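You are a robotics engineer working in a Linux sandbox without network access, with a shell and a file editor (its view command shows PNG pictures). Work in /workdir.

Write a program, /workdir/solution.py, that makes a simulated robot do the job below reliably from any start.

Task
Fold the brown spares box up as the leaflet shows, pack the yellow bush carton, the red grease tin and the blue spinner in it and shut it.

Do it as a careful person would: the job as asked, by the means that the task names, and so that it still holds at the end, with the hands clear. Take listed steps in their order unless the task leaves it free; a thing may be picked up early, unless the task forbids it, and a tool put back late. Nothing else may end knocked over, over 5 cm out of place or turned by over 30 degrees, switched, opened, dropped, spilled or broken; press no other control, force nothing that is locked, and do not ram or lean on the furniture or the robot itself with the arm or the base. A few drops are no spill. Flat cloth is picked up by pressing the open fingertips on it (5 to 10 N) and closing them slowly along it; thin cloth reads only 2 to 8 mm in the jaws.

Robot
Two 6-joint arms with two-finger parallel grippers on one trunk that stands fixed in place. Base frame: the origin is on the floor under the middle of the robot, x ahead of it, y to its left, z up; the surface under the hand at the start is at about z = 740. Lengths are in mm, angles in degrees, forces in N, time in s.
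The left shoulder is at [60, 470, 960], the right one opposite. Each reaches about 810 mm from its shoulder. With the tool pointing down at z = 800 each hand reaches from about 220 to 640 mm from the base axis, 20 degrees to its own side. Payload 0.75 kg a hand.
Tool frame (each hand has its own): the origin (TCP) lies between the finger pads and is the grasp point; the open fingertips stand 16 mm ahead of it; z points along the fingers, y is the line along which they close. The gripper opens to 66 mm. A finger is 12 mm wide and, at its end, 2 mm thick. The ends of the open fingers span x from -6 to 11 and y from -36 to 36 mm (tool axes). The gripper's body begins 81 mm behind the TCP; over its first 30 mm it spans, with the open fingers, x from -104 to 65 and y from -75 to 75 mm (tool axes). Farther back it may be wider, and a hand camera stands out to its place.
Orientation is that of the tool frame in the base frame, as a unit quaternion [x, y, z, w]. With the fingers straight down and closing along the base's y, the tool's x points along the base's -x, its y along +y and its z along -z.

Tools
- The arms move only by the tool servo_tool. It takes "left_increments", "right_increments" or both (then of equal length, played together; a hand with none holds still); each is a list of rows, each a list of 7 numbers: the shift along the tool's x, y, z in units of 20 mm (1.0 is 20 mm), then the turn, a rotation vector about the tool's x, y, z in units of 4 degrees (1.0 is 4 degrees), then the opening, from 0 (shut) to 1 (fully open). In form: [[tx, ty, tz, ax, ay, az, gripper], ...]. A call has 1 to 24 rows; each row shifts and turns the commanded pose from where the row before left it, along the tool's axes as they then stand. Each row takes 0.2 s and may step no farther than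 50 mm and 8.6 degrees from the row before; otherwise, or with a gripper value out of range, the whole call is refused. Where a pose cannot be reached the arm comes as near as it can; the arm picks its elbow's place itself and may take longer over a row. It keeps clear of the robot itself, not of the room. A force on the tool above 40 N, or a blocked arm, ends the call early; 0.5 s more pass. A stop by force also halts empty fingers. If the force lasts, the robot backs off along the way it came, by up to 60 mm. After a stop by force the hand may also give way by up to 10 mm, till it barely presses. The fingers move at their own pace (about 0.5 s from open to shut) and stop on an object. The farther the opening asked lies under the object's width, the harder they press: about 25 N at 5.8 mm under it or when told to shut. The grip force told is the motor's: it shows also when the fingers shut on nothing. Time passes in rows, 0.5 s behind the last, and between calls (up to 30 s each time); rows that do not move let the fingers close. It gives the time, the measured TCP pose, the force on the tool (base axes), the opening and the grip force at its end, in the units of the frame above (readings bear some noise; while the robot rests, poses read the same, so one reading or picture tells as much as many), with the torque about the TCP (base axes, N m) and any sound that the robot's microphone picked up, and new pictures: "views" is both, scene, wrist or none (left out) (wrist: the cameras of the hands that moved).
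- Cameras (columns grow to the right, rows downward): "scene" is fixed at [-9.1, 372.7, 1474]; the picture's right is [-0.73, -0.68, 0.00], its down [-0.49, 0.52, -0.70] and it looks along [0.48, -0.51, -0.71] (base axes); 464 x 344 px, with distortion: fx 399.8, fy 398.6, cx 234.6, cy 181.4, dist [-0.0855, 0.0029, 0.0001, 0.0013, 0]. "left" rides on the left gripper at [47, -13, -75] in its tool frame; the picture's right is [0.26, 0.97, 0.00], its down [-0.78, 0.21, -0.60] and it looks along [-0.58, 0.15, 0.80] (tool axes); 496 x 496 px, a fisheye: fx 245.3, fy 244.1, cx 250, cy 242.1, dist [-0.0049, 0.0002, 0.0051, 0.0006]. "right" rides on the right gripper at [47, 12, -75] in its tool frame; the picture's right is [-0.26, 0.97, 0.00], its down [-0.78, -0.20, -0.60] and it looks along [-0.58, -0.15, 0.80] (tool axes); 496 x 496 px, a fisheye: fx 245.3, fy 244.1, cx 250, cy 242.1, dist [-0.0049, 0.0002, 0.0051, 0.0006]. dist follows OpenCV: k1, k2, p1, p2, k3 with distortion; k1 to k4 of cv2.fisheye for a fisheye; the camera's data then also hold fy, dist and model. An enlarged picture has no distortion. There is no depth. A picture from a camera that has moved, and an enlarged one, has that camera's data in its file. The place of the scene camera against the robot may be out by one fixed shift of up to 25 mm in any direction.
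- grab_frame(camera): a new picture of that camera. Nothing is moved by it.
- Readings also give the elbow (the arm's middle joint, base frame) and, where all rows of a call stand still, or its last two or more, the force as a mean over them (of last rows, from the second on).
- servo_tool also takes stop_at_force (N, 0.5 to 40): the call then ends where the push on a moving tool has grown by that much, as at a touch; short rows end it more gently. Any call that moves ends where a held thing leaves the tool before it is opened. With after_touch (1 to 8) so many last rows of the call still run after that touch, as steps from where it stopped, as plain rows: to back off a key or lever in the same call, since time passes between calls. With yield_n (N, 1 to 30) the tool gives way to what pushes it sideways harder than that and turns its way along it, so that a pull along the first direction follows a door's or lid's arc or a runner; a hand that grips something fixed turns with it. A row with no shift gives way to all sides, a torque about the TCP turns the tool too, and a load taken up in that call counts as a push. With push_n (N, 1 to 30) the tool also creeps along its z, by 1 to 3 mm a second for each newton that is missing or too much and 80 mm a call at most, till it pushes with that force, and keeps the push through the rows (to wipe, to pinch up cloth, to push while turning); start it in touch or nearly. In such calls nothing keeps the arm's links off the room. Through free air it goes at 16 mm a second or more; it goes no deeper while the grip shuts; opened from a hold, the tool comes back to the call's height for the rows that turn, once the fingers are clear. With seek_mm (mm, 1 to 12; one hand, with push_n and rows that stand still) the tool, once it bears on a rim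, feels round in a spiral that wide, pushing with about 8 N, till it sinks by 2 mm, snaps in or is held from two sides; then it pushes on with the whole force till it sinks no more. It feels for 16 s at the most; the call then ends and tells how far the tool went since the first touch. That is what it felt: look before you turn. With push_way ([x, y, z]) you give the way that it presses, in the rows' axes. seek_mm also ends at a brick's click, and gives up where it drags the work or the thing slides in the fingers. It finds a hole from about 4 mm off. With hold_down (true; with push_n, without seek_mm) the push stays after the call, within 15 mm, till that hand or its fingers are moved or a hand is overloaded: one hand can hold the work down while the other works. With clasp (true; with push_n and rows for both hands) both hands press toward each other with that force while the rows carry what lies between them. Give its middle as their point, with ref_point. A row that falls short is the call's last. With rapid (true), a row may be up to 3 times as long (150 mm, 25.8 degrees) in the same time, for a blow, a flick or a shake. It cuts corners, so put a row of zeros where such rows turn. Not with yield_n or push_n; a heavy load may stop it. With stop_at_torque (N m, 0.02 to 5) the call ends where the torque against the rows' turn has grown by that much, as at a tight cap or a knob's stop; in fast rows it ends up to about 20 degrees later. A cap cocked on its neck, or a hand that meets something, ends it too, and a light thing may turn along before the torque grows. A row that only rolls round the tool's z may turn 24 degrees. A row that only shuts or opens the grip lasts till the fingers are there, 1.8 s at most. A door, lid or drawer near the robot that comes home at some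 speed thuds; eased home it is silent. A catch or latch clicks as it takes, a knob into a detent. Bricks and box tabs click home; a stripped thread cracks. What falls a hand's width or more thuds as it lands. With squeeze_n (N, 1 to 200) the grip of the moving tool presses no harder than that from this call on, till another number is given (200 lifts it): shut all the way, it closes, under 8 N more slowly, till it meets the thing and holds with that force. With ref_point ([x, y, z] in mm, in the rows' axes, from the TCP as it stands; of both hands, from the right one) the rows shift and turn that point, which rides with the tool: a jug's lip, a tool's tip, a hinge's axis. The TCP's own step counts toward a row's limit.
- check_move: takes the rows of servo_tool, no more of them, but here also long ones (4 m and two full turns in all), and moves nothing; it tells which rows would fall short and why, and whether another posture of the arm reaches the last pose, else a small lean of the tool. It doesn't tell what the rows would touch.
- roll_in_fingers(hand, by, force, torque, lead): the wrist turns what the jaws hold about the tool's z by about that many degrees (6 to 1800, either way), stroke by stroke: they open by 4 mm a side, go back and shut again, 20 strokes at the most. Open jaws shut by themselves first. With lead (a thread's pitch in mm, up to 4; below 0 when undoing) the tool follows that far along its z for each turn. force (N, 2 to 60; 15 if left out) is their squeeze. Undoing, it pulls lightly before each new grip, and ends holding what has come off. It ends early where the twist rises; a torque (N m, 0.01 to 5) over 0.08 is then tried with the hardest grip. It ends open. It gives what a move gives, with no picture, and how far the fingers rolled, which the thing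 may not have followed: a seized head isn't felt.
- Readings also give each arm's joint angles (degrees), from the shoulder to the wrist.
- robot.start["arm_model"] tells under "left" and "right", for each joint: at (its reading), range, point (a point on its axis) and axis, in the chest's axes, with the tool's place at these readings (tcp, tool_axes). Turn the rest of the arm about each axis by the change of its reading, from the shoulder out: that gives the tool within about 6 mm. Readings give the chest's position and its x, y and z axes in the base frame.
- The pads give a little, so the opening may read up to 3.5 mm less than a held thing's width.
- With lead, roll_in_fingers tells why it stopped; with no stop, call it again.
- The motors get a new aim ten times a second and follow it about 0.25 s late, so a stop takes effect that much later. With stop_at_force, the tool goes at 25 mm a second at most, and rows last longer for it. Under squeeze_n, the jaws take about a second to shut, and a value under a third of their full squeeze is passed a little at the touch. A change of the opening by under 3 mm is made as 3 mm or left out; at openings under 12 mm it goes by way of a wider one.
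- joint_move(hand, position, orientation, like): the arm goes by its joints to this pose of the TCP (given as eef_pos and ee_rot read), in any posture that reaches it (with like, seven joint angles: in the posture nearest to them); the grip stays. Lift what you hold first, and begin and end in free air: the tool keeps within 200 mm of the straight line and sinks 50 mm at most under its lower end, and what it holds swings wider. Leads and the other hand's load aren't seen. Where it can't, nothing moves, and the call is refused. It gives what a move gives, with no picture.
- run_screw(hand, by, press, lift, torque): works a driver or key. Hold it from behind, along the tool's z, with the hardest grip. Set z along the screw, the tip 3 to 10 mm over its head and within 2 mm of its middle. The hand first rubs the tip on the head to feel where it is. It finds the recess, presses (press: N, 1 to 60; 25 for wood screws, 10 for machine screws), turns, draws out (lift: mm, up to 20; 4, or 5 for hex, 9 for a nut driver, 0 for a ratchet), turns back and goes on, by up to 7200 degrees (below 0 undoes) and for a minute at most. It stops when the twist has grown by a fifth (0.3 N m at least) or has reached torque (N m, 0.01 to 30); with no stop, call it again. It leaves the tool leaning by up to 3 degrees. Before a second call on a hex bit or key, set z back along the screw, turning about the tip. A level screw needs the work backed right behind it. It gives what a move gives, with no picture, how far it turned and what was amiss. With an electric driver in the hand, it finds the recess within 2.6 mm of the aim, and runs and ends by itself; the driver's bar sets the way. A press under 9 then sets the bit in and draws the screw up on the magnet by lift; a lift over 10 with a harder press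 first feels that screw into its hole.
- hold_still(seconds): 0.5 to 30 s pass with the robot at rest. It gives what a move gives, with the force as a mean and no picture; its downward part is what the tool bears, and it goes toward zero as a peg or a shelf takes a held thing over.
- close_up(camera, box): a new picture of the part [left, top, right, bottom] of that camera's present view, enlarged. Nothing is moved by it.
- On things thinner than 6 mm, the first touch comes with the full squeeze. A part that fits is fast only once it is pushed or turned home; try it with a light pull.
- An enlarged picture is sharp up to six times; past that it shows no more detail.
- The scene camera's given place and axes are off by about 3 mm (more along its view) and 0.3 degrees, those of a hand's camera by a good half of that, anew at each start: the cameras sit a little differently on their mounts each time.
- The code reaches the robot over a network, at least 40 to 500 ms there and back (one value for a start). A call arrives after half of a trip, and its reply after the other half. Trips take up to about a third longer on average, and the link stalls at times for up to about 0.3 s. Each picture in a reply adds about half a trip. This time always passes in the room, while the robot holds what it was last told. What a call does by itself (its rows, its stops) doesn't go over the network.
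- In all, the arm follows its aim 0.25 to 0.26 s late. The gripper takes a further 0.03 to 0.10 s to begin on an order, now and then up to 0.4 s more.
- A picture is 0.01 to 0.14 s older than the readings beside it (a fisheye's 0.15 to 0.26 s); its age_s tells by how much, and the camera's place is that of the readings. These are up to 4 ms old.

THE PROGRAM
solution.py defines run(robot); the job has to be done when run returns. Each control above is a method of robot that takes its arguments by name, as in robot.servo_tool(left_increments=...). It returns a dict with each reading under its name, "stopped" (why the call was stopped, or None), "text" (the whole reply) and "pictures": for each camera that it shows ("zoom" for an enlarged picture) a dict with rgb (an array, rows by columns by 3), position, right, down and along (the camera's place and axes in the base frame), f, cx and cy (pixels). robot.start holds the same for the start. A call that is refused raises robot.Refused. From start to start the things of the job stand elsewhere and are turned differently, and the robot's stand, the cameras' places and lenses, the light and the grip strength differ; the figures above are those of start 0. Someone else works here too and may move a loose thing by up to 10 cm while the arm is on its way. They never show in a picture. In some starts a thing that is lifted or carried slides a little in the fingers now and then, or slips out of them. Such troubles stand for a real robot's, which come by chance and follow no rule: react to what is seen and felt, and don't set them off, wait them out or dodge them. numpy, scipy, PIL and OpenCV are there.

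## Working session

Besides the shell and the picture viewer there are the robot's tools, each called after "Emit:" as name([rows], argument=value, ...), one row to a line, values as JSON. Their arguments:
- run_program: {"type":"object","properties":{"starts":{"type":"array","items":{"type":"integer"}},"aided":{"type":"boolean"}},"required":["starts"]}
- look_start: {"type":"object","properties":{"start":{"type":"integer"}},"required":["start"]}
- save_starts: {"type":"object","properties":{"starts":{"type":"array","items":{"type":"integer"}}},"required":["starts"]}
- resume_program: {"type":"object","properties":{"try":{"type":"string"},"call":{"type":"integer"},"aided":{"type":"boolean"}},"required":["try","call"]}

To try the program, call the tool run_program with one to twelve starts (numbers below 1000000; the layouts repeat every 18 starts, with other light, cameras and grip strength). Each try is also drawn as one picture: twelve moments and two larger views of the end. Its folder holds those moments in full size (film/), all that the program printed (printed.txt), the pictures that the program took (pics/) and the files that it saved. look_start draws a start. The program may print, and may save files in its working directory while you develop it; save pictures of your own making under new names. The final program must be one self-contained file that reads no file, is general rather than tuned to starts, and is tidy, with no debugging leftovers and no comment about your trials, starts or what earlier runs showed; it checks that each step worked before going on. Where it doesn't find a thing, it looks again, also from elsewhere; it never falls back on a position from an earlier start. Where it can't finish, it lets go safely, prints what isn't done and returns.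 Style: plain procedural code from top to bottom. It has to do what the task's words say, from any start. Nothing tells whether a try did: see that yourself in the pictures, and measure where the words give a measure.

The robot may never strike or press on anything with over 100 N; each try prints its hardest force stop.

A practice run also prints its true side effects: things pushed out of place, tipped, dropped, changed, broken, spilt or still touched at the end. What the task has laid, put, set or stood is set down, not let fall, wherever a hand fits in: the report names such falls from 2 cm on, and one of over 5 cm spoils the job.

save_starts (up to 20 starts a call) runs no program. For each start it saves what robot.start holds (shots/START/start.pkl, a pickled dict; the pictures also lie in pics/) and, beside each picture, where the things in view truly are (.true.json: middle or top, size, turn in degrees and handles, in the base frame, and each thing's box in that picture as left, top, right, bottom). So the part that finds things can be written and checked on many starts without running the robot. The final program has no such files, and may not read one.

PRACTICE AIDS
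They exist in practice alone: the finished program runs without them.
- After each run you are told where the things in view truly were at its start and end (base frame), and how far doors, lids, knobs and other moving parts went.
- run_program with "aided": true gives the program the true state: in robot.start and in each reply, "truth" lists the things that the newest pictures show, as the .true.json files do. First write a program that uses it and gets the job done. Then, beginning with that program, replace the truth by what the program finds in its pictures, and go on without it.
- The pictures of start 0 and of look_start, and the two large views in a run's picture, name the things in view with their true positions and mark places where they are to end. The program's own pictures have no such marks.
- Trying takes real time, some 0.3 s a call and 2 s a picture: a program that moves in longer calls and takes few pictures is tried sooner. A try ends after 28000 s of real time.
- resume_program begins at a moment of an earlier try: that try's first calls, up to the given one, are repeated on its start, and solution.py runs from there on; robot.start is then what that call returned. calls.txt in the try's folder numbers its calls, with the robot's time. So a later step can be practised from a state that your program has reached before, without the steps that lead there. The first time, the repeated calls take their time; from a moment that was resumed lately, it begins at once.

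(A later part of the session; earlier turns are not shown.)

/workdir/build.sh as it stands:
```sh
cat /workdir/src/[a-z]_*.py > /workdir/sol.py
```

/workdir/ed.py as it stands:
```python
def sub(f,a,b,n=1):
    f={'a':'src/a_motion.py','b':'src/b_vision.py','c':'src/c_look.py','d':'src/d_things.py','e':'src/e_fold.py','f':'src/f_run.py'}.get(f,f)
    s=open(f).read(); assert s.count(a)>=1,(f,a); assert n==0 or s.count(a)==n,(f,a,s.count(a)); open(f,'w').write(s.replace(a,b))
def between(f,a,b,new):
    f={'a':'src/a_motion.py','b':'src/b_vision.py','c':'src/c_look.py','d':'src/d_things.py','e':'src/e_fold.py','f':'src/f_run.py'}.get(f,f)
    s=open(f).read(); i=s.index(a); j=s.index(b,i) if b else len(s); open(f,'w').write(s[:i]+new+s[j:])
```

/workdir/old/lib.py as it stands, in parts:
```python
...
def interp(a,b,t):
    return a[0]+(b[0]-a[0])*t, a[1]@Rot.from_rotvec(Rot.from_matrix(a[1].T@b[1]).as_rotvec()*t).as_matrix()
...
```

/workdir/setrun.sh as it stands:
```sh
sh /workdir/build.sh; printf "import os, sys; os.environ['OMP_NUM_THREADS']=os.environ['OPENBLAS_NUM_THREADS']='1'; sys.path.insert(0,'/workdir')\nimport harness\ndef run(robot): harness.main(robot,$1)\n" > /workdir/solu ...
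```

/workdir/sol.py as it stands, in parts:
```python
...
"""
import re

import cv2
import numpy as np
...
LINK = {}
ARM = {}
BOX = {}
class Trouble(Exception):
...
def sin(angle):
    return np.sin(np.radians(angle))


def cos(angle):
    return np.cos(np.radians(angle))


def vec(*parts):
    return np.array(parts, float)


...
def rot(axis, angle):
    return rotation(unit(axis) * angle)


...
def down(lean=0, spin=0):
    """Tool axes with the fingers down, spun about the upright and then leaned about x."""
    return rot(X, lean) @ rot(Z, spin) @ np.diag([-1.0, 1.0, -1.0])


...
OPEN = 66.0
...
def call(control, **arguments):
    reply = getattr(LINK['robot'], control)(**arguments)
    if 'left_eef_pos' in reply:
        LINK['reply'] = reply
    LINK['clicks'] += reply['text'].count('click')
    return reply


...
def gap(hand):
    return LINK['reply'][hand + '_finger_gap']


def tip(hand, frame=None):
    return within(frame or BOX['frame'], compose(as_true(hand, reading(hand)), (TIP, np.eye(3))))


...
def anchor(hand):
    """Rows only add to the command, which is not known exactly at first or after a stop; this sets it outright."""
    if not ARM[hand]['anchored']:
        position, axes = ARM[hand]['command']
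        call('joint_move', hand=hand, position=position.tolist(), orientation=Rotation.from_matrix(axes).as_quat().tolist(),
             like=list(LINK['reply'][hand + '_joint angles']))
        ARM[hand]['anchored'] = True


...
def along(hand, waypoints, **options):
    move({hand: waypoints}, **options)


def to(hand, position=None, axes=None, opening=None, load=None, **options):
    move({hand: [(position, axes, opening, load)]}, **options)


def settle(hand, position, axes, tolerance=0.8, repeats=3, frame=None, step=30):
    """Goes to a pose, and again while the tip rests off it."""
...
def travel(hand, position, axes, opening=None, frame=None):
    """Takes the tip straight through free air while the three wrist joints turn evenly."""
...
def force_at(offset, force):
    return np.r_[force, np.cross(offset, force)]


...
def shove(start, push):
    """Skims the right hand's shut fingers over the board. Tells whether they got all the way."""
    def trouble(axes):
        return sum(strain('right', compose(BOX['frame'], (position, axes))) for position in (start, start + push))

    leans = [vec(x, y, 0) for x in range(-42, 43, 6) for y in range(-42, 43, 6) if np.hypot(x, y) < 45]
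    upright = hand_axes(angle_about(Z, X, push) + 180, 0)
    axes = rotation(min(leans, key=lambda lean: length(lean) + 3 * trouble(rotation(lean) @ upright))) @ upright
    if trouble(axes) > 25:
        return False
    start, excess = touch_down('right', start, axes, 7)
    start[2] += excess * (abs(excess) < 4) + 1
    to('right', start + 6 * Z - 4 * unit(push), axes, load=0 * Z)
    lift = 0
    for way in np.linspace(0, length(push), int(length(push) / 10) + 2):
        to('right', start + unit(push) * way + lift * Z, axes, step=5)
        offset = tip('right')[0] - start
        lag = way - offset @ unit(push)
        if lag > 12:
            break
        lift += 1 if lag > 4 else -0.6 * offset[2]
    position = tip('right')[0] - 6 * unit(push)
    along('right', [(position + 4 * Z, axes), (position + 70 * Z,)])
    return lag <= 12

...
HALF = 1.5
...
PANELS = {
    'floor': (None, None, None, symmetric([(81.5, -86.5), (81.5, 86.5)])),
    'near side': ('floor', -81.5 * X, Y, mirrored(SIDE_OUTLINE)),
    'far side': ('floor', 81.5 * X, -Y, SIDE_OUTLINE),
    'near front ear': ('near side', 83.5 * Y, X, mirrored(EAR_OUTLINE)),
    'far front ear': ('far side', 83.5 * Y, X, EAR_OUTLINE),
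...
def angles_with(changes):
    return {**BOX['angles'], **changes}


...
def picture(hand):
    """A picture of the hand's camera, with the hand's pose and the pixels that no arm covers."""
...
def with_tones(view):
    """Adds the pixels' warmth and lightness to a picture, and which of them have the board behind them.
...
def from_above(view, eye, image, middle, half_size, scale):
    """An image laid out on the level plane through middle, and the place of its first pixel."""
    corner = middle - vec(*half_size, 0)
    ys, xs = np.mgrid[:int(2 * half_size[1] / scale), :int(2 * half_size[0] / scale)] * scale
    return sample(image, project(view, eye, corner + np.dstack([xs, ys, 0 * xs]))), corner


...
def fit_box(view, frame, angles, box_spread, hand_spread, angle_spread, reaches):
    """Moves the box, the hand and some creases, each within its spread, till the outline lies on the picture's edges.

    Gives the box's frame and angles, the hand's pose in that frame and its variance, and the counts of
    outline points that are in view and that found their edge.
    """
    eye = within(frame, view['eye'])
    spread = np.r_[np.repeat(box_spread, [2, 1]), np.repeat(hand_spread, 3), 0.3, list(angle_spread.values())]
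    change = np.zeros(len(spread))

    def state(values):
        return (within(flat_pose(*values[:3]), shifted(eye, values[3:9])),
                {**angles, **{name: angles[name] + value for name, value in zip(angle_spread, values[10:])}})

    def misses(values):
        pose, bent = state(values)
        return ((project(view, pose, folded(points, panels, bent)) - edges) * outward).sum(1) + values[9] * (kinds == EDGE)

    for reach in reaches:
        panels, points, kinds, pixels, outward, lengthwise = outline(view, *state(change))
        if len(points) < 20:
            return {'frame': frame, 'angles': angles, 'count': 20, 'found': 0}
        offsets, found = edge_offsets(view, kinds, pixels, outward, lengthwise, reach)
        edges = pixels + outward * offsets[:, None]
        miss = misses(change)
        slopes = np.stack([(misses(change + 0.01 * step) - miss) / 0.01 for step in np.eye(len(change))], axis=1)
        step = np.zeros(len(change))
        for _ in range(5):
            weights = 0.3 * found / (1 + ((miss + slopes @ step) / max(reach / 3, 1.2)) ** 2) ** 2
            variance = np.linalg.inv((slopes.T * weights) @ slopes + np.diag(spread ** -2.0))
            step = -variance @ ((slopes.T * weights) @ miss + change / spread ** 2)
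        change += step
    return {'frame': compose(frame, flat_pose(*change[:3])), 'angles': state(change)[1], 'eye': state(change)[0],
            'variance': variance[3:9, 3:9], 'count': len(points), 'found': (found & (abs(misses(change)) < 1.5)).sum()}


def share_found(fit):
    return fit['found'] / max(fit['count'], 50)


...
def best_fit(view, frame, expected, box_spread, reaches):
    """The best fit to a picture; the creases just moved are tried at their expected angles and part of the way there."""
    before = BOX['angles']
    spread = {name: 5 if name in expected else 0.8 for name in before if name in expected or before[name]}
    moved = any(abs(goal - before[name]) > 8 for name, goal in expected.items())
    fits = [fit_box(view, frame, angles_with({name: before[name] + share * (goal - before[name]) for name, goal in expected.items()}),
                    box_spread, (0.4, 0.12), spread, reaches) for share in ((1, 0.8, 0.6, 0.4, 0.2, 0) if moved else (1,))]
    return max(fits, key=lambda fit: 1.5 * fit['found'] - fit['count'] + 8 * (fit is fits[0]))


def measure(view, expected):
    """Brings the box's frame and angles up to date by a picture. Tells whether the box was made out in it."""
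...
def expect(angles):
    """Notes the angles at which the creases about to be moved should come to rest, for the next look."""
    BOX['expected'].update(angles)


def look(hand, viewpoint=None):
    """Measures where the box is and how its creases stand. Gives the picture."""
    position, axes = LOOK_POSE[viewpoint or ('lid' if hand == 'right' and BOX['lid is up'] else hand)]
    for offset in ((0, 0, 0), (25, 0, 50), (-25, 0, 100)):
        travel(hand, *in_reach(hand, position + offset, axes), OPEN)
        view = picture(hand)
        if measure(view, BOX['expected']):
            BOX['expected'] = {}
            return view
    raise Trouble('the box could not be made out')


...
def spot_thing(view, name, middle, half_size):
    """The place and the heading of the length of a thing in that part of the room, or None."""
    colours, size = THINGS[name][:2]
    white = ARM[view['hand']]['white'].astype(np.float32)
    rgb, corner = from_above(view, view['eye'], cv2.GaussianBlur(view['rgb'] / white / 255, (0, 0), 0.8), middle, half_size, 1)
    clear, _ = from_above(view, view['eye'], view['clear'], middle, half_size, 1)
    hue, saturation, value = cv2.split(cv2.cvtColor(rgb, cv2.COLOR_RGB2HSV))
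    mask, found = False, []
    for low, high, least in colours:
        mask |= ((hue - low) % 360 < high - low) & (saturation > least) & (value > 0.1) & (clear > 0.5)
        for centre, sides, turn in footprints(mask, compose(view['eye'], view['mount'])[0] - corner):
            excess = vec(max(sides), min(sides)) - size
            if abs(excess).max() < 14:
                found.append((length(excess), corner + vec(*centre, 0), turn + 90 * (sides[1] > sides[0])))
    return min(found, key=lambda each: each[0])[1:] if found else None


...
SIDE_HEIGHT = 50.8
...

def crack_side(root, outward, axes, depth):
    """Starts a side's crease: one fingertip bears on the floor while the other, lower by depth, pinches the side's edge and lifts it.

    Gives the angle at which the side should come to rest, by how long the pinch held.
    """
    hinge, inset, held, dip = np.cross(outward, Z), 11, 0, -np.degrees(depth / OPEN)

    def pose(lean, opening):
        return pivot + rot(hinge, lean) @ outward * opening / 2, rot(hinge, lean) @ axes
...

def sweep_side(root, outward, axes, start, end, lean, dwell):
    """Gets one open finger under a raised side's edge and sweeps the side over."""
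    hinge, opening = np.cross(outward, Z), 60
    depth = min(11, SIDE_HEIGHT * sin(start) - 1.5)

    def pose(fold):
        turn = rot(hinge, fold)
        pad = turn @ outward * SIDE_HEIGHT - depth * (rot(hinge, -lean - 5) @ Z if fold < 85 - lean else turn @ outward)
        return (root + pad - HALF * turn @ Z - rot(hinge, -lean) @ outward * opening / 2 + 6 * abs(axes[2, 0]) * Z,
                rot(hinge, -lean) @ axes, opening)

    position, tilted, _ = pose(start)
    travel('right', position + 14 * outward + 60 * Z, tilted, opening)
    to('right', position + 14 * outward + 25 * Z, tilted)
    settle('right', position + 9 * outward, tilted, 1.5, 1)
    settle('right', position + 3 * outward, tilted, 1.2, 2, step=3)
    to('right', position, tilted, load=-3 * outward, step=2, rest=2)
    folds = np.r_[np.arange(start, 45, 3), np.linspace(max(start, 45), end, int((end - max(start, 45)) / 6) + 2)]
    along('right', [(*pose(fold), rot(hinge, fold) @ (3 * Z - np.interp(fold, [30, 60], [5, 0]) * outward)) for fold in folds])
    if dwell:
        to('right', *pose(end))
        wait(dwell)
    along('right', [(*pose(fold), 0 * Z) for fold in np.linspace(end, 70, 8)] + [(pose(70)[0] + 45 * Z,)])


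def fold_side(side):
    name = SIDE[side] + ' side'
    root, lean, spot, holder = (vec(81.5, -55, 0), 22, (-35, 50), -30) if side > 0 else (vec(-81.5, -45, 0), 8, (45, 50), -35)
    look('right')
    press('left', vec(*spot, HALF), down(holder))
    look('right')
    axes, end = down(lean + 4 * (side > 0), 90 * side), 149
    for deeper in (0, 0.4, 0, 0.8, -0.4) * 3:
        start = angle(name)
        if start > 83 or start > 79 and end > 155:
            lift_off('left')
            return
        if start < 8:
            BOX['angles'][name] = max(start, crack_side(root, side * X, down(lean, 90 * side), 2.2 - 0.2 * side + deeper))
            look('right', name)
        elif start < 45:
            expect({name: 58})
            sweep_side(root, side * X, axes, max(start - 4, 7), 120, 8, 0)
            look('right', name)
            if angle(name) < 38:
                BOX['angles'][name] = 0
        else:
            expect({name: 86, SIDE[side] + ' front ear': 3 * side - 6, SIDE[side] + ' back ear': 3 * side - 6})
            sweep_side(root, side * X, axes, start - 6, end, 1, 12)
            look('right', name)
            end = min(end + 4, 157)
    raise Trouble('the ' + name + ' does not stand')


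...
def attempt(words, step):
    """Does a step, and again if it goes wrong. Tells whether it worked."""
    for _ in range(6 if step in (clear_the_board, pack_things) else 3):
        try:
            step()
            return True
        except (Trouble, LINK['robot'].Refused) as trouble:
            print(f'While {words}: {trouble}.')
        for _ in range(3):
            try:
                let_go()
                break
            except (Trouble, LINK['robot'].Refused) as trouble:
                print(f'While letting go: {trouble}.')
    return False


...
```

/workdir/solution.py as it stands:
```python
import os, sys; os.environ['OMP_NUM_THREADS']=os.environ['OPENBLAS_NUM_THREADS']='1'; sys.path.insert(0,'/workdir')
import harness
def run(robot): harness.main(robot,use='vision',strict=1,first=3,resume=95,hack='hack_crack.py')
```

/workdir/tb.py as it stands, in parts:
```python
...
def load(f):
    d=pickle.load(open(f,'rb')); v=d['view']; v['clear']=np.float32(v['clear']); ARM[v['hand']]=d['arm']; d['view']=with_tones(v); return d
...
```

```bash
cd /workdir && grep -E "^## (look|TROUBLE)|^== step [3-9]" runs/095_start21/log.txt | sed -E 's/ +/ /g' | awk '/== step 4/{f=1} f' | cut -c1-200 | head -20; echo; grep -E "^## (look|TROUBLE)|^== step" runs/095_start23/log.txt | sed -E 's/ +/ /g' | awk '/== step 8/{f=1} f' | cut -c1-200 | head -16
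```

```text
== step 4 folding the front ears call 388 t 653.3 cpu 22
## look 391 l True 99 [384.4 -0.5] -3.2 err [0.3 0.1 0.2] 
## look 401 l True 100 [384.4 -0.6] -3.2 err [0.5 0.2 0.1] 
## look 418 l True 82 82 [383.1 -1.6] -3.5 err [ 0.2 -0. 0.3] sN=85(81) eNF=86
## look 432 l True 83 95 [382.6 -2.2] -3.6 err [ 0.1 -0.1 0.2] sN=84(81) eFF=35(87)
## TROUBLE 439 fold_ear the far front ear is not in the fingers
## look 450 l True 93 96 [382.3 -2.6] -3.6 err [-0.2 0.1 0.2] eFF=35(87)
## look 459 l True 94 94 [382.4 -2.9] -3.6 err [-0.1 -0.1 0.2] eFF=35(87)
## TROUBLE 465 fold_ear the far front ear is not in the fingers
## look 476 l True 96 [381.8 -4.2] -3.7 err [-0.2 -0. 0.2] eFF=35(87)
## look 484 l True 95 94 [382.3 -4. ] -3.6 err [-0. -0. 0.2] eFF=35(87)
## TROUBLE 489 fold_ear the far front ear is not in the fingers

== step 8 folding the wings and the tuck flap call 590 t 997.7 cpu 32
## TROUBLE 598 fold_wing>settle INJECTED in fold_wing
## look 609 l True 96 [386.3 -10.8] -4.5 err [-0.5 -0.1 -0.1] bk=39 wF=92
## look 617 r True 86 86 [386.1 -11.6] -4.4 err [-0.4 -1.1 0. ] bk=39
## look 639 r True 86 86 [385.4 -10.5] -4.2 err [-0.3 -1.2 0.1] bk=39 wN=95
## TROUBLE 654 fold_tuck INJECTED in fold_tuck
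## look 665 l True 51 95 [393.3 29.8] -8.3 err [0.2 0.1 0.1] top=83(94) in=96(85) bk=37(35) tk=78(69)
## look 673 r True 86 86 [393.1 29.2] -8.2 err [-0. -0.5 0.1] top=83(94) in=96(85) bk=34 tk=78(69)
== step 9 packing the three things call 681 t 1167.4 cpu 37
## look 687 l True 95 [392.6 29.8] -8.3 err [-0.3 -0.1 0.1] top=83(94) in=96(85) tk=78(69)
## look 714 l True 96 [392.6 29.8] -8.3 err [-0.3 -0. 0. ] top=83(94) in=96(85) tk=78(69)
## look 720 l True 97 [392.3 29.6] -8.3 err [-0.6 -0.3 0.1] top=83(94) in=96(85) tk=78(69)
## TROUBLE 738 pack>take>close_on a thing slipped out of the fingers
## look 752 l True 97 [392.3 29.8] -8.3 err [-0.6 -0.1 0.1] top=83(94) in=96(85) tk=78(69)
## look 758 l True 97 [392.3 29.5] -8.3 err [-0.6 -0.4 0.1] top=83(94) in=96(85) tk=78(69)
## look 787 l True 97 [392.4 29.8] -8.3 err [-0.5 -0.1 0. ] top=83(94) in=96(85) tk=78(69)
```

```bash
cd /workdir && export OMP_NUM_THREADS=1; python3 tv6.py 095_start21 418 432 450; cp v.png v1.png; python3 tv6.py 095_start23 609 617 639; cp v.png v2.png
```

```text
418 True [ 0.2 -0.   0.3] {'near side': (85, 81)}
432 True [ 0.1 -0.1  0.2] {'near side': (84, 81), 'far front ear': (35, 87)}
450 True [-0.2  0.1  0.2] {'far front ear': (35, 87)}
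609 True [-0.5 -0.1 -0.1] {'far back ear': (87, 89), 'far wing': (92, 0)}
617 True [-0.4 -1.1  0. ] {'far back ear': (87, 89), 'far wing': (92, 0)}
639 True [-0.3 -1.2  0.1] {'far back ear': (87, 89), 'far wing': (92, 0)}
```

View /workdir/v1.png

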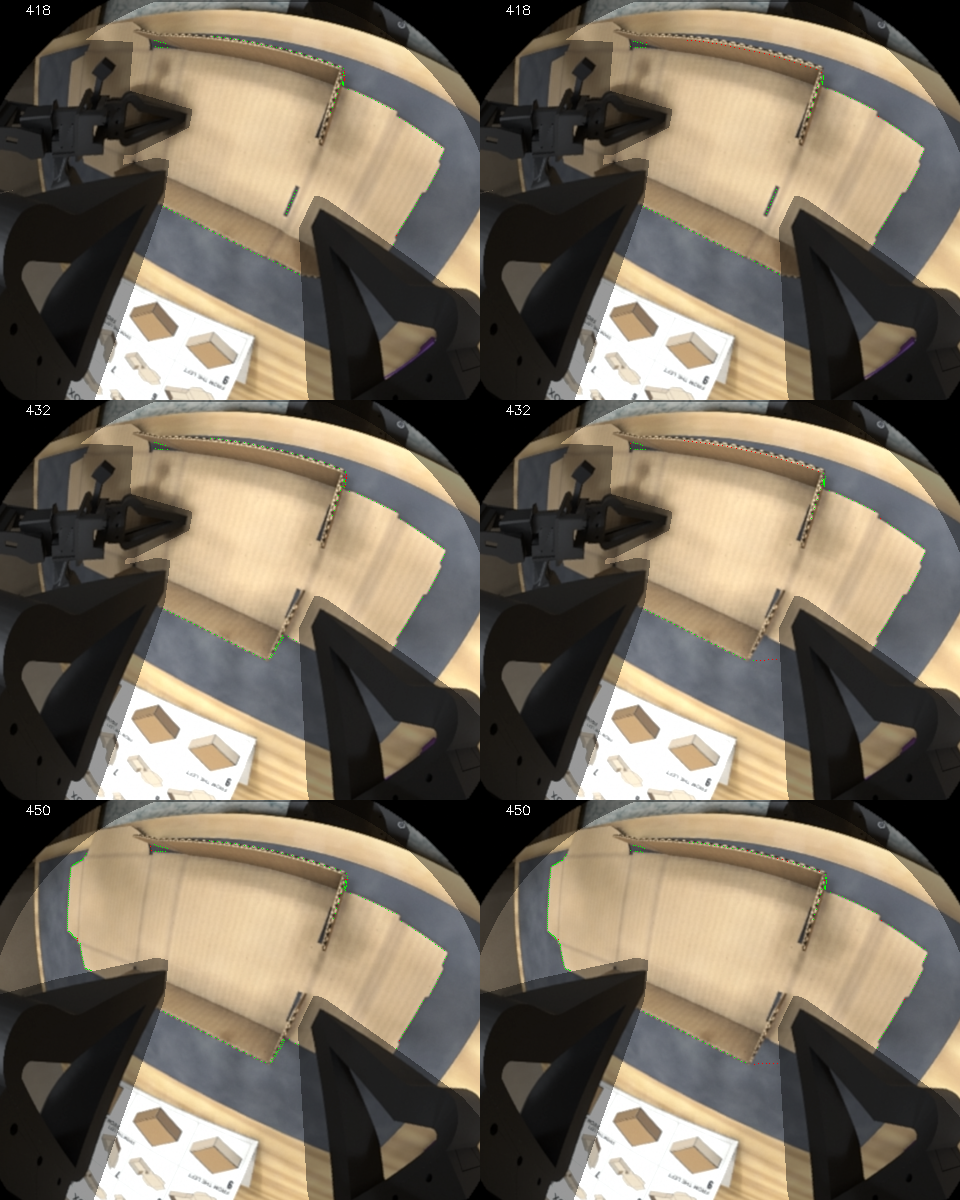

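View /workdir/v2.png

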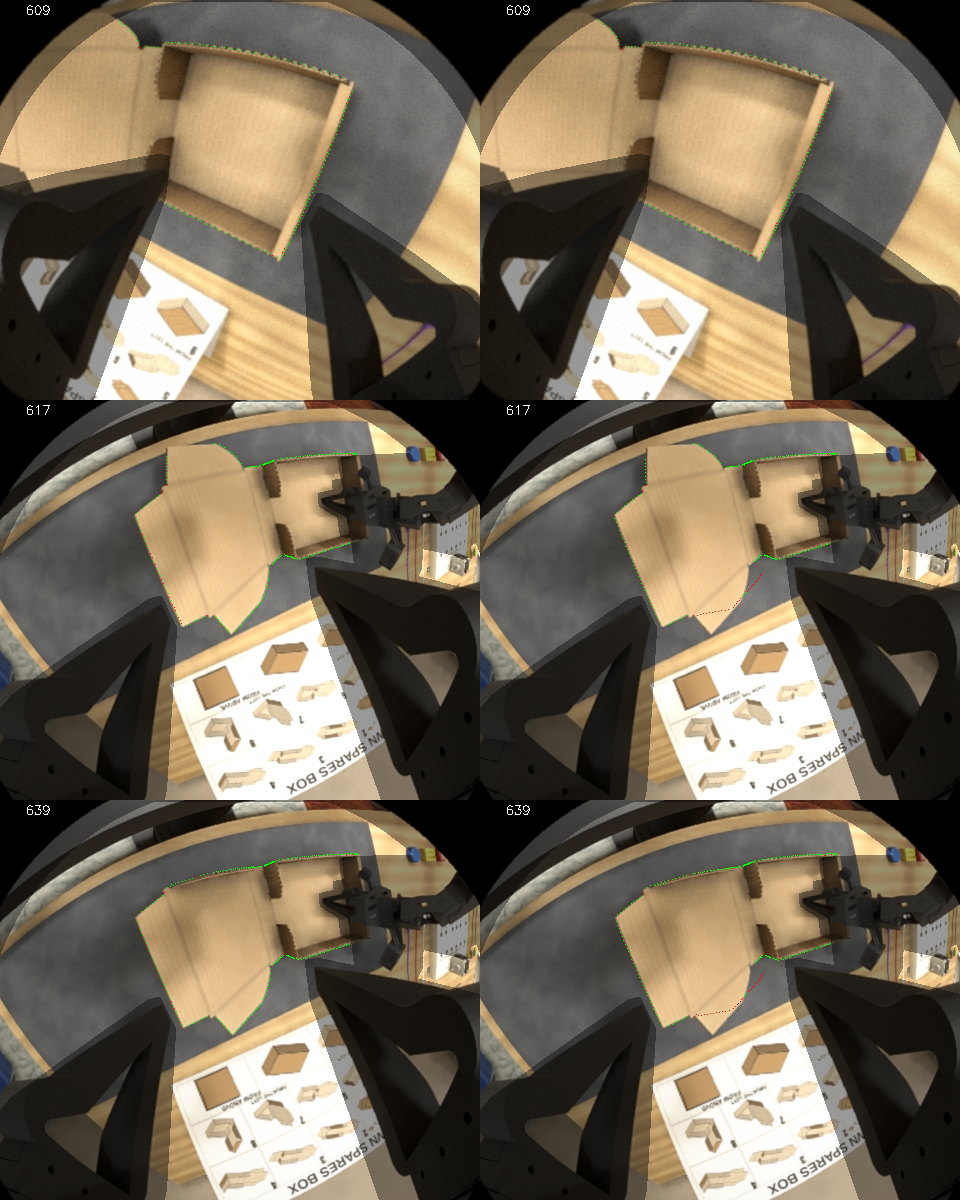

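```bash
cd /workdir && export OMP_NUM_THREADS=1; grep -E "^## (spot|TROUBLE)" runs/095_start22/log.txt | sed -E 's/ +/ /g' | grep -i "carton\|TROUBLE" | tail -14 | cut -c1-150; cat ti.py | head -20; ls *.py
```

```text
## spot 751 yellow bush carton None
## spot 755 yellow bush carton (array([323., 350., 750.]), 90) err [ 5.8 -0.6 0. ] 0 tilt 0
## spot 778 yellow bush carton None
## spot 781 yellow bush carton (array([374., 68., 761.]), 134) err [12.3 18.1 0. ] 52 tilt 0
## spot 785 yellow bush carton (array([366., 45., 761.]), 81) err [ 3.7 -4.8 0. ] -1 tilt 0
## spot 788 yellow bush carton None
## spot 830 yellow bush carton None
## spot 833 yellow bush carton (array([374., 69., 761.]), 136) err [12.5 18.7 0. ] 54 tilt 0
## spot 837 yellow bush carton (array([366., 46., 761.]), 81) err [ 4.1 -3.9 0. ] -1 tilt 0
## spot 840 yellow bush carton None
## spot 882 yellow bush carton None
## spot 885 yellow bush carton (array([375., 67., 761.]), 131) err [13.2 17.1 0. ] 49 tilt 0
## spot 889 yellow bush carton (array([366., 45., 761.]), 82) err [ 3.7 -5.1 0. ] 0 tilt 0
## spot 892 yellow bush carton None
"""ti.py RUN_startS FROM: true places of the things at each view"""
import sys,glob,pickle; last={}
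for f in sorted(glob.glob(f'runs/{sys.argv[1]}/view_*.pkl')):
    d=pickle.load(open(f,'rb'))
    for n in('blue spinner','red grease tin','yellow bush carton'):
        if n in d['now']:
            c=[round(x) for x in d['now'][n]['centre']]+[d['now'][n]['tilt']]
            if max(abs(a-b) for a,b in zip(c,last.get(n,[0]*4)))>3 and d['view']['id']>=int(sys.argv[2]): print(d['view']['id'],d['where'][:30],n,c)
            last[n]=c
dev.py
ed.py
fake.py
hack.py
hack_crack.py
hack_faults.py
harness.py
sol.py
solution.py
sv.py
tb.py
tbo.py
tc.py
tc2.py
tc3.py
te.py
tf.py
ti.py
tile.py
tv1.py
tv2.py
tv3.py
tv4.py
tv5.py
tv6.py
tv7.py
tz.py
variants.py
```

```bash
cd /workdir && export OMP_NUM_THREADS=1; cat > tvs.py <<'EOF'
"""tvs.py RUN_startS ids: show saved views"""
import sys,pickle; from sol import *; from PIL import Image
ims=[]
for i in sys.argv[2:]:
    d=pickle.load(open(f'runs/{sys.argv[1]}/view_{int(i):04d}.pkl','rb')); v=d['view']; im=v['rgb'].copy(); im[v['clear']==0]=im[v['clear']==0]*.6
    cv2.putText(im,f"{i} {d['where'][-24:]}",(35,14),0,.42,(255,255,255),1); ims.append(im[:380,30:470])
ims+=[ims[0]*0]*(-len(ims)%2)
Image.fromarray(np.vstack([np.hstack(ims[i:i+2]) for i in range(0,len(ims),2)])).save('v.png')
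EOF
python3 tvs.py 095_start22 778 781 785 788;  grep -E "^## (spot|TROUBLE)" runs/095_start22/log.txt | sed -E 's/ +/ /g' | awk '$3>=755' | head -14| cut -c1-150
```

```text
## spot 755 yellow bush carton (array([323., 350., 750.]), 90) err [ 5.8 -0.6 0. ] 0 tilt 0
## spot 778 yellow bush carton None
## spot 781 yellow bush carton (array([374., 68., 761.]), 134) err [12.3 18.1 0. ] 52 tilt 0
## spot 785 yellow bush carton (array([366., 45., 761.]), 81) err [ 3.7 -4.8 0. ] -1 tilt 0
## spot 788 yellow bush carton None
## spot 791 blue spinner (array([425., -12., 756.]), 162) err [ 4. -3.8 -5. ] tilt 0
## spot 791 red grease tin (array([358., -39., 756.]), 135) err [ 3. -5. -5.] tilt 0
## spot 797 blue spinner (array([425., -15., 756.]), 153) err [ 3.6 -7. -5. ] tilt 0
## spot 800 blue spinner (array([426., -11., 756.]), 90) err [ 5.3 -2.9 -5. ] tilt 0
## spot 800 red grease tin (array([360., -37., 756.]), 0) err [ 4.9 -3.3 -5. ] tilt 0
## spot 818 blue spinner (array([425., -11., 761.]), 170) err [ 3.6 -2.8 0. ] tilt 0
## spot 824 red grease tin (array([358., -37., 761.]), 135) err [ 3.3 -3.3 0. ] tilt 0
## spot 830 yellow bush carton None
## spot 833 yellow bush carton (array([374., 69., 761.]), 136) err [12.5 18.7 0. ] 54 tilt 0
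```

View /workdir/v.png

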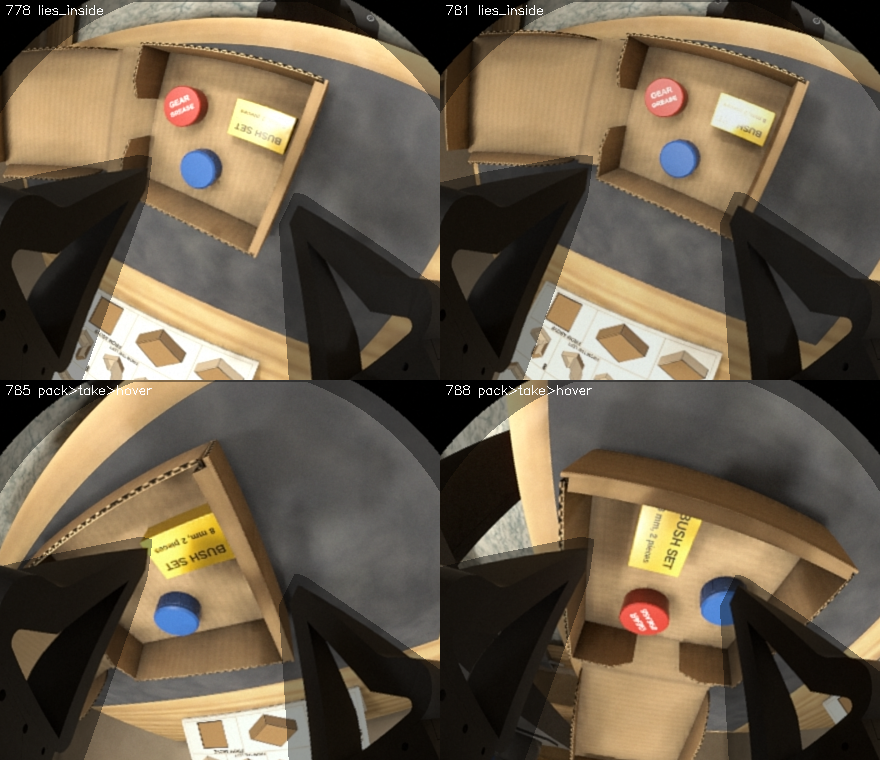

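```bash
cd /workdir && export OMP_NUM_THREADS=1; cat > tm.py <<'EOF'
"""tm.py RUN_startS:id ...: carton masks"""
import sys,pickle; from sol import *; from PIL import Image
rows=[]
for a in sys.argv[1:]:
    r,i=a.split(':'); d=pickle.load(open(f'runs/{r}/view_{int(i):04d}.pkl','rb')); v=d['view']; v['clear']=np.float32(v['clear']); ARM[v['hand']]=d['arm']
    mid=vec(*d['now']['yellow bush carton']['centre']); white=d['arm']['white'].astype(np.float32)
    rgb,corner=from_above(v,v['eye'],cv2.GaussianBlur(v['rgb']/white/255,(0,0),0.8),mid,vec(70,70),1)
    h,s,val=cv2.split(cv2.cvtColor(rgb,cv2.COLOR_RGB2HSV)); ims=[np.uint8(np.clip(rgb*255,0,255))]; m=False
    ims.append(cv2.applyColorMap(np.uint8(np.clip((h-20)*5,0,255)),cv2.COLORMAP_JET)[...,::-1]); ims.append(cv2.applyColorMap(np.uint8(s*255),cv2.COLORMAP_JET)[...,::-1])
    for lo,hi,l in THINGS['yellow bush carton'][0]:
        m=m|((h-lo)%360<hi-lo)&(s>l)&(val>.1); ims.append(np.uint8(np.dstack([m]*3)*255))
    print(a,white.round(2),[(round(float(h[70+k,70])),round(float(s[70+k,70]),2),round(float(val[70+k,70]),2)) for k in(-40,-24,-12,0,12,22,34)])
    rows.append(np.hstack(ims))
Image.fromarray(np.vstack(rows)).save('v.png')
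EOF
python3 tm.py 095_start22:778 095_start22:781 095_start22:751
```

```text
095_start22:778 [1.02 1.   0.98] [(35, 0.37, 0.85), (65, 0.24, 1.0), (67, 0.16, 1.0), (75, 0.07, 0.99), (86, 0.04, 1.0), (85, 0.05, 1.0), (35, 0.42, 0.74)]
095_start22:781 [1.02 1.   0.98] [(35, 0.38, 0.76), (174, 0.04, 0.93), (195, 0.06, 0.94), (113, 0.04, 0.92), (65, 0.13, 0.87), (56, 0.24, 0.8), (32, 0.47, 0.39)]
095_start22:751 [1.02 1.   0.98] [(0, 0.0, 0.0), (0, 0.0, 0.0), (0, 0.0, 0.0), (0, 0.0, 0.0), (0, 0.0, 0.0), (0, 0.0, 0.0), (0, 0.0, 0.0)]
```

View /workdir/v.png

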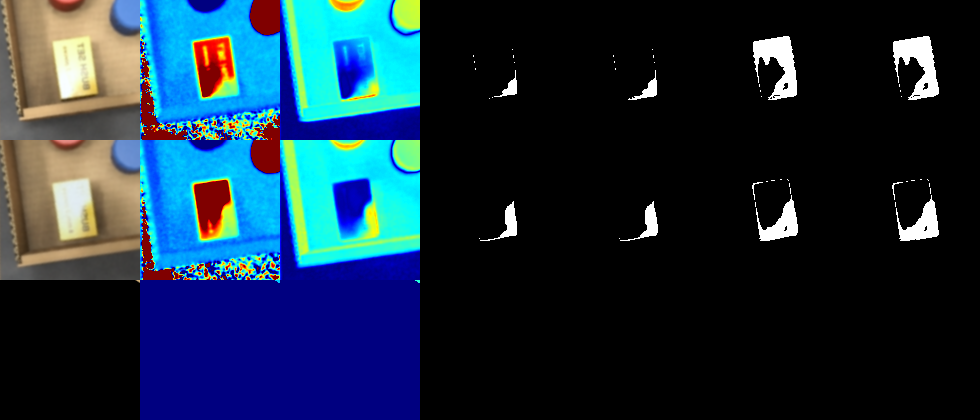

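```bash
cd /workdir && cat > p1.py <<'EOF'
from ed import *
sub('d',"""    mask, found = False, []
    for low, high, least in colours:
        mask |= ((hue - low) % 360 < high - low) & (saturation > least) & (value > 0.1) & (clear > 0.5)
        for centre""","""    masks = np.logical_or.accumulate([((hue - low) % 360 < high - low) & (saturation > least) & (value > 0.1) & (clear > 0.5)
                                      for low, high, least in colours])
    _, blots = cv2.connectedComponents(np.uint8(masks[-1] | (saturation < 0.25) & (value > 0.8) & (clear > 0.5)))
    with_glare = np.isin(blots, np.flatnonzero(np.bincount(blots[masks[-1]]) > 250))
    found = []
    for mask in (*masks, with_glare):
        for centre""")
sub('b',"""    Gives the box's frame and angles, the hand's pose in that frame and its variance, and the counts of
    outline points that are in view and that found their edge.""","""    Gives the box's frame and angles, the hand's pose in that frame and its variance, and for each panel
    the counts of outline points that are in view and that found their edge.""")
sub('b',"return {'frame': frame, 'angles': angles, 'count': 20, 'found': 0}","return {'frame': frame, 'angles': angles, 'count': np.ones(len(PANELS)), 'found': np.zeros(len(PANELS))}")
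sub('b',"""'variance': variance[3:9, 3:9], 'count': len(points), 'found': (found & (abs(misses(change)) < 1.5)).sum()}""",
"""'variance': variance[3:9, 3:9], 'count': np.bincount(panels, minlength=len(PANELS)),
            'found': np.bincount(panels, found & (abs(misses(change)) < 1.5), len(PANELS))}""")
sub('b',"""    return fit['found'] / max(fit['count'], 50)
""","""    return fit['found'].sum() / max(fit['count'].sum(), 50)


def merit(fit):
    return 1.5 * fit['found'].sum() - fit['count'].sum()
""")
sub('c',"""    return max(fits, key=lambda fit: 1.5 * fit['found'] - fit['count'] + 8 * (fit is fits[0]))
""","""    return max(fits, key=lambda fit: merit(fit) + 8 * (fit is fits[0]))


def mended(view, fit):
    \"\"\"The fit, with other angles for those flaps whose rim does not show where it should but does elsewhere.\"\"\"
    for index, name in enumerate(PANELS):
        if name.startswith(('near', 'far', 'tuck')) and fit['count'][index] - 2 * fit['found'][index] >= 5:
            now = fit['angles'][name]
            trials = [fit_box(view, fit['frame'], {**fit['angles'], name: fold}, (1, 0.3), (0.4, 0.12), {name: 4}, (6, 3, 2))
                      for fold in (now - 4, now + 4, *range(0, 97, 8))]
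            best = max(trials, key=lambda trial: trial['found'].sum())
            if best['found'].sum() >= fit['found'].sum() + 7 and best['found'][index] > 0.7 * best['count'][index]:
                fit = best
    return fit
""")
sub('c',"""        return False
    BOX.update(frame=fit['frame'], angles=fit['angles'])""","""        return False
    fit = mended(view, fit)
    BOX.update(frame=fit['frame'], angles=fit['angles'])""")
sub('c',"""        view = picture(hand)
        if measure(view, BOX['expected']):""","""        view = picture(hand)
        ARM[hand]['anchored'] = False
        if measure(view, BOX['expected']):""")
sub('a',"import re\n","import re\nfrom contextlib import suppress\n")
sub('a',"""which is not known exactly at first or after a stop; this sets it outright.\"\"\"""","""which is not known exactly at first, after a stop or after many rows; this sets it outright.\"\"\"""")
sub('a',"""        call('joint_move', hand=hand, position=position.tolist(), orientation=Rotation.from_matrix(axes).as_quat().tolist(),
             like=list(LINK['reply'][hand + '_joint angles']))
        ARM[hand]['anchored'] = True""","""        with suppress(LINK['robot'].Refused):
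            call('joint_move', hand=hand, position=position.tolist(), orientation=Rotation.from_matrix(axes).as_quat().tolist(),
                 like=list(LINK['reply'][hand + '_joint angles']))
            ARM[hand]['anchored'] = True""")
between('e',"def crack_side(","def sweep_side(",'''def crack_side(root, outward, axes, depth, push, brace):
    """Starts a side's crease: one fingertip bears on the floor while the other, lower by depth, pinches the side's edge and lifts it.

    The hand also pushes inward and braces along the crease, so that the bearing finger does not slide.
    Gives the angle at which the side should come to rest, by how long the pinch held.
    """
    hinge, inset, held, dip, narrow = np.cross(outward, Z), 11, 0, -np.degrees(depth / OPEN), SIDE_HEIGHT - 7

    def pose(lean, opening):
        return pivot + rot(hinge, lean) @ outward * opening / 2, rot(hinge, lean) @ axes

    def closing_line():
        closing = tip('right')[1][:, 1]
        return closing * np.sign(closing @ outward)

    def bearing(share, bracing=0):
        return force_at(-outward * OPEN / 2, share * (bracing * Y - 26 * Z))

    pivot = root - inset * outward + (HALF + 5 * abs(axes[2, 0])) * Z
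    position, tilted = pose(dip, OPEN)
    travel('right', position + 70 * Z, tilted, OPEN)
    settle('right', position + 4 * Z, tilted, repeats=4)
    along('right', [(position, tilted, None, bearing(share, brace)) for share in (0, 0.3, 1)], step=2)
    for _ in range(4):
        excess = -closing_line()[2] * OPEN - depth
        if abs(excess) < 0.3:
            break
        tilted = rot(hinge, 0.8 * np.degrees(excess / OPEN)) @ tilted
        to('right', position, tilted)
    pinch = SIDE_HEIGHT + inset - 0.5
    pivot = tip('right')[0] - closing_line() * OPEN / 2
    position = pose(dip, pinch)[0]
    to('right', position, tilted, 0, bearing(1, brace) + force_at(0 * Z, -0.8 * push * outward), squeeze_n=10, rest=4)
    if abs(gap('right') - pinch) < 6:
        pinch = gap('right')
        pivot, inset = tip('right')[0] - closing_line() * pinch / 2, pinch - SIDE_HEIGHT + 0.5
        for lean in range(2, 31, 4):
            early, turn = np.interp(lean, [14, 24], [1, 0]), rot(hinge, lean)
            position, tilted = pose(lean, inset * cos(lean) + np.sqrt(SIDE_HEIGHT ** 2 - (inset * sin(lean + 2)) ** 2) - 0.5)
            lifting = np.interp(lean, [-2, 12, 25], [0, 6, 3]) * Z - (3.2 + early * (push - 3.2)) * outward
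            to('right', position, tilted, narrow,
               bearing(0.8 + 0.2 * early, early * brace) + force_at(turn @ outward * OPEN / 2, turn @ lifting), rest=0)
            if gap('right') < SIDE_HEIGHT - 1:
                break
            held = lean
    clear = position + closing_line() * ((OPEN - pinch) / 2 + 1)
    along('right', [(position, tilted, gap('right'), bearing(0.35)), (clear, tilted, OPEN, bearing(0.2)), (clear + 3 * Z, tilted, OPEN, 0 * Z),
                    (clear - 20 * tilted[:, 2] + 10 * Z, tilted), (clear + 60 * Z, axes)], squeeze_n=200)
    return 0.8 * (held - 11)


''')
sub('e',"""    root, lean, spot, holder = (vec(81.5, -55, 0), 22, (-35, 50), -30) if side > 0 else (vec(-81.5, -45, 0), 8, (45, 50), -35)
""","""    root, lean, spot, holder = (vec(81.5, -55, 0), 22, (-35, 50), -30) if side > 0 else (vec(-81.5, -45, 0), 8, (45, 50), -35)
    push, brace = (4, 0) if side > 0 else (9, 5)
""")
sub('e',"""            BOX['angles'][name] = max(start, crack_side(root, side * X, down(lean, 90 * side), 2.2 - 0.2 * side + deeper))
            look""","""            expect({name: 16})
            raised = crack_side(root, side * X, down(lean, 90 * side), 2.2 - 0.2 * side + deeper, push, brace)
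            BOX.update(angles=angles_with({name: max(start, raised)}), expected={})
            look""")
sub('f',"for _ in range(6 if step in (clear_the_board, pack_things) else 3):","for _ in range(6 if step in (clear_the_board, pack_things) else 4):")
EOF
python3 p1.py && sh build.sh && cat tv7.py && grep -n "'found'\|'count'" src/*.py harness.py | cut -c1-120
```

```text
"""tv7.py RUN_startS: eye error at each look, with the true box"""
import sys,glob,pickle; from sol import *
np.set_printoptions(precision=1,suppress=True,linewidth=220)
r='runs/'+sys.argv[1]
st=pickle.load(open(sorted(glob.glob(r+'/state_[1-9].pkl'))[-1],'rb'))[0]; BOX['board']=st['BOX']['board']
for f in sorted(glob.glob(f'{r}/expect_*.pkl')):
    d=pickle.load(open(f.replace('expect_','view_'),'rb')); v=d['view']; v['clear']=np.float32(v['clear']); ARM[v['hand']]=d['arm']; v=with_tones(v)
    if d['own'] is None or v['id']<int(sys.argv[2]) or v['id']>int(sys.argv[3]): continue
    A={**d['angles'],**d['true']}
    fit=fit_box(v,d['own'],A,(.01,.01),(4,1.5),{},(8,6,4,3,2,2))
    print(v['id'],v['hand'][0],d['where'][:18].ljust(18),round(100*share_found(fit)),difference(fit['eye'],within(d['own'],v['eye'])),'sd',np.sqrt(np.diag(fit['variance'])),posture(v['hand'],compose(v['read'],(TIP,np.eye(3)))))
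src/b_vision.py:252:            return {'frame': frame, 'angles': angles, 'count': np.ones(len(PANELS)), 'found': np.zer
src/b_vision.py:264:            'variance': variance[3:9, 3:9], 'count': np.bincount(panels, minlength=len(PANELS)),
src/b_vision.py:265:            'found': np.bincount(panels, found & (abs(misses(change)) < 1.5), len(PANELS))}
src/b_vision.py:269:    return fit['found'].sum() / max(fit['count'].sum(), 50)
src/b_vision.py:273:    return 1.5 * fit['found'].sum() - fit['count'].sum()
src/c_look.py:34:        if name.startswith(('near', 'far', 'tuck')) and fit['count'][index] - 2 * fit['found'][index] >
src/c_look.py:38:            best = max(trials, key=lambda trial: trial['found'].sum())
src/c_look.py:39:            if best['found'].sum() >= fit['found'].sum() + 7 and best['found'][index] > 0.7 * best['cou
```

```bash
cd /workdir && cp sol.py solv.py && cat > tv8.py <<'EOF'
"""tv8.py RUNGLOB: measure() again on all looks; report where mended() changes something, and things with glare"""
import sys,glob,pickle,time; import solv as S; from solv import *
np.set_printoptions(precision=1,suppress=True,linewidth=220)
old=S.mended; T={}
def spy(view,fit):
    t=time.process_time(); new=old(view,fit); T['t']=time.process_time()-t; T['a']=(fit,new); return new
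S.mended=spy
for r in sorted(glob.glob('runs/'+sys.argv[1])):
    st=pickle.load(open(sorted(glob.glob(r+'/state_[1-9].pkl'))[-1],'rb'))[0]; BOX['board']=st['BOX']['board']; n=0; tt=0
    for f in sorted(glob.glob(f'{r}/expect_*.pkl'))[:70]:
        d=pickle.load(open(f.replace('expect_','view_'),'rb')); e=pickle.load(open(f,'rb')); v=d['view']
        if not any(d['angles'].values()) and not e and n%5: n+=1; continue
        v['clear']=np.float32(v['clear']); ARM[v['hand']]=d['arm']; v=with_tones(v); T.clear(); n+=1
        BOX.update(frame=d['frame'],angles=dict(d['angles']))
        if measure(v,e):
            a,b=T['a']; tt+=T['t']
            ch={k:(round(a['angles'][k]),round(b['angles'][k]),round(d['true'].get(k,-99))) for k in a['angles'] if abs(a['angles'][k]-b['angles'][k])>1}
            if ch: print(r[5:],v['id'],d['where'][:22],ch,a['found'].sum(),b['found'].sum(),flush=True)
    print(r[5:],'looks',n,'mend time',round(tt),flush=True)
EOF
(OMP_NUM_THREADS=1 nohup python3 tv8.py '09[53]_*' > tv8.out 2>&1 &) ; sh setrun.sh "use='vision',strict=3,first=3,last=4,resume=95"
```

```text
(no output)
```

Emit:
resume_program(try="095_start7", call=247, aided=true)

```text
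start 7: the program ran to its end; ended at 698 s after 194 calls; force stops 0; side effects: none; picture: runs/097_start7/film.png
truly, at the start (base frame, mm): brown spares box middle [412.0, -138.0, 749.0], turned 179.0 degrees; yellow bush carton middle [554.0, 187.0, 758.0], turned 159.0 degrees; brown spares box inside top [412.0, -139.0, 751.0], turned 179.0 degrees; red grease tin middle [396.0, 172.0, 758.0], turned 46.0 degrees; blue spinner middle [527.0, 52.0, 758.0], turned -45.0 degrees; brown spares box right side middle [305.0, -136.0, 749.0], turned to -0.0 degrees (shut 90.0, open 0.0); brown spares box right front ear middle [307.0, -23.0, 749.0], turned to -0.0 degrees (shut 90.0, open 0.0); brown spares box front wall middle [414.0, -25.0, 749.0], turned to -0.0 degrees (shut 90.0, open 0.0); black work board middle [411.0, -184.0, 744.0], turned -91.0 degrees; brown spares box wall top middle [414.0, 3.0, 749.0], turned to -0.0 degrees (shut 90.0, open 0.0); brown spares box right back ear middle [303.0, -248.0, 749.0], turned to 0.0 degrees (shut 90.0, open 0.0); brown spares box back wall middle [410.0, -250.0, 749.0], turned to -0.0 degrees (shut 90.0, open 0.0); brown spares box inner wall middle [415.0, 32.0, 749.0], turned to 0.0 degrees (shut 90.0, open 0.0); brown spares box left side middle [519.0, -139.0, 749.0], turned to -0.0 degrees (shut 90.0, open 0.0); brown spares box left front ear middle [521.0, -27.0, 749.0], turned to -0.0 degrees (shut 90.0, open 0.0); brown spares box left back ear middle [517.0, -251.0, 749.0], turned to 0.0 degrees (shut 90.0, open 0.0)
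truly, at the end (base frame, mm): brown spares box middle [394.0, -4.0, 749.0], turned 177.0 degrees; yellow bush carton middle [323.0, 353.0, 750.0], turned 90.0 degrees; brown spares box inside top [394.0, -6.0, 751.0], turned 177.0 degrees; red grease tin middle [323.0, 427.0, 750.0], turned 46.0 degrees; blue spinner middle [322.0, 511.0, 750.0], turned 104.0 degrees; brown spares box back wall middle [389.0, -116.0, 750.0], turned to 0.0 degrees (shut 90.0, open 0.0); brown spares box left back ear middle [474.0, -120.0, 775.0], turned to -3.6 degrees (shut 90.0, open 0.0); brown spares box right back ear middle [301.0, -111.0, 774.0], turned to -7.7 degrees (shut 90.0, open 0.0); black work board middle [411.0, -184.0, 744.0], turned -91.0 degrees; brown spares box left side middle [478.0, -8.0, 775.0], turned to 84.7 degrees (shut 90.0, open 0.0); brown spares box right side middle [310.0, 0.0, 775.0], turned to 82.9 degrees (shut 90.0, open 0.0); brown spares box right front ear middle [343.0, 83.0, 778.0], turned to 86.9 degrees (shut 90.0, open 0.0); brown spares box left front ear middle [453.0, 78.0, 778.0], turned to 87.1 degrees (shut 90.0, open 0.0); brown spares box lid middle [384.0, -223.0, 750.0], turned to -0.0 degrees (shut 90.0, open 0.0); brown spares box front wall middle [399.0, 108.0, 750.0], turned to 0.0 degrees (shut 90.0, open 0.0); brown spares box wall top middle [401.0, 137.0, 750.0], turned to -0.0 degrees (shut 90.0, open 0.0)
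truly, parts that move: brown spares box right side turns from 90 (shut) to 0 (open) degrees: -0 at the start, -0 to 143.6 on the way, 82.9 at the end; brown spares box right front ear turns from 90 (shut) to 0 (open) degrees: -0 at the start, -20.6 to 148.8 on the way, 86.9 at the end; brown spares box front wall turns from 90 (shut) to 0 (open) degrees: -0 at the start, -0 to -0 on the way, 0 at the end; brown spares box wall top turns from 90 (shut) to 0 (open) degrees: -0 at the start, -0 to -0 on the way, -0 at the end; brown spares box right back ear turns from 90 (shut) to 0 (open) degrees: 0 at the start, -20.6 to 0 on the way, -7.7 at the end; brown spares box back wall turns from 90 (shut) to 0 (open) degrees: -0 at the start, -0 to -0 on the way, 0 at the end; brown spares box inner wall turns from 90 (shut) to 0 (open) degrees: 0 at the start, 0 to 0 on the way, -0 at the end; brown spares box left side turns from 90 (shut) to 0 (open) degrees: -0 at the start, -0 to 142 on the way, 84.7 at the end
```

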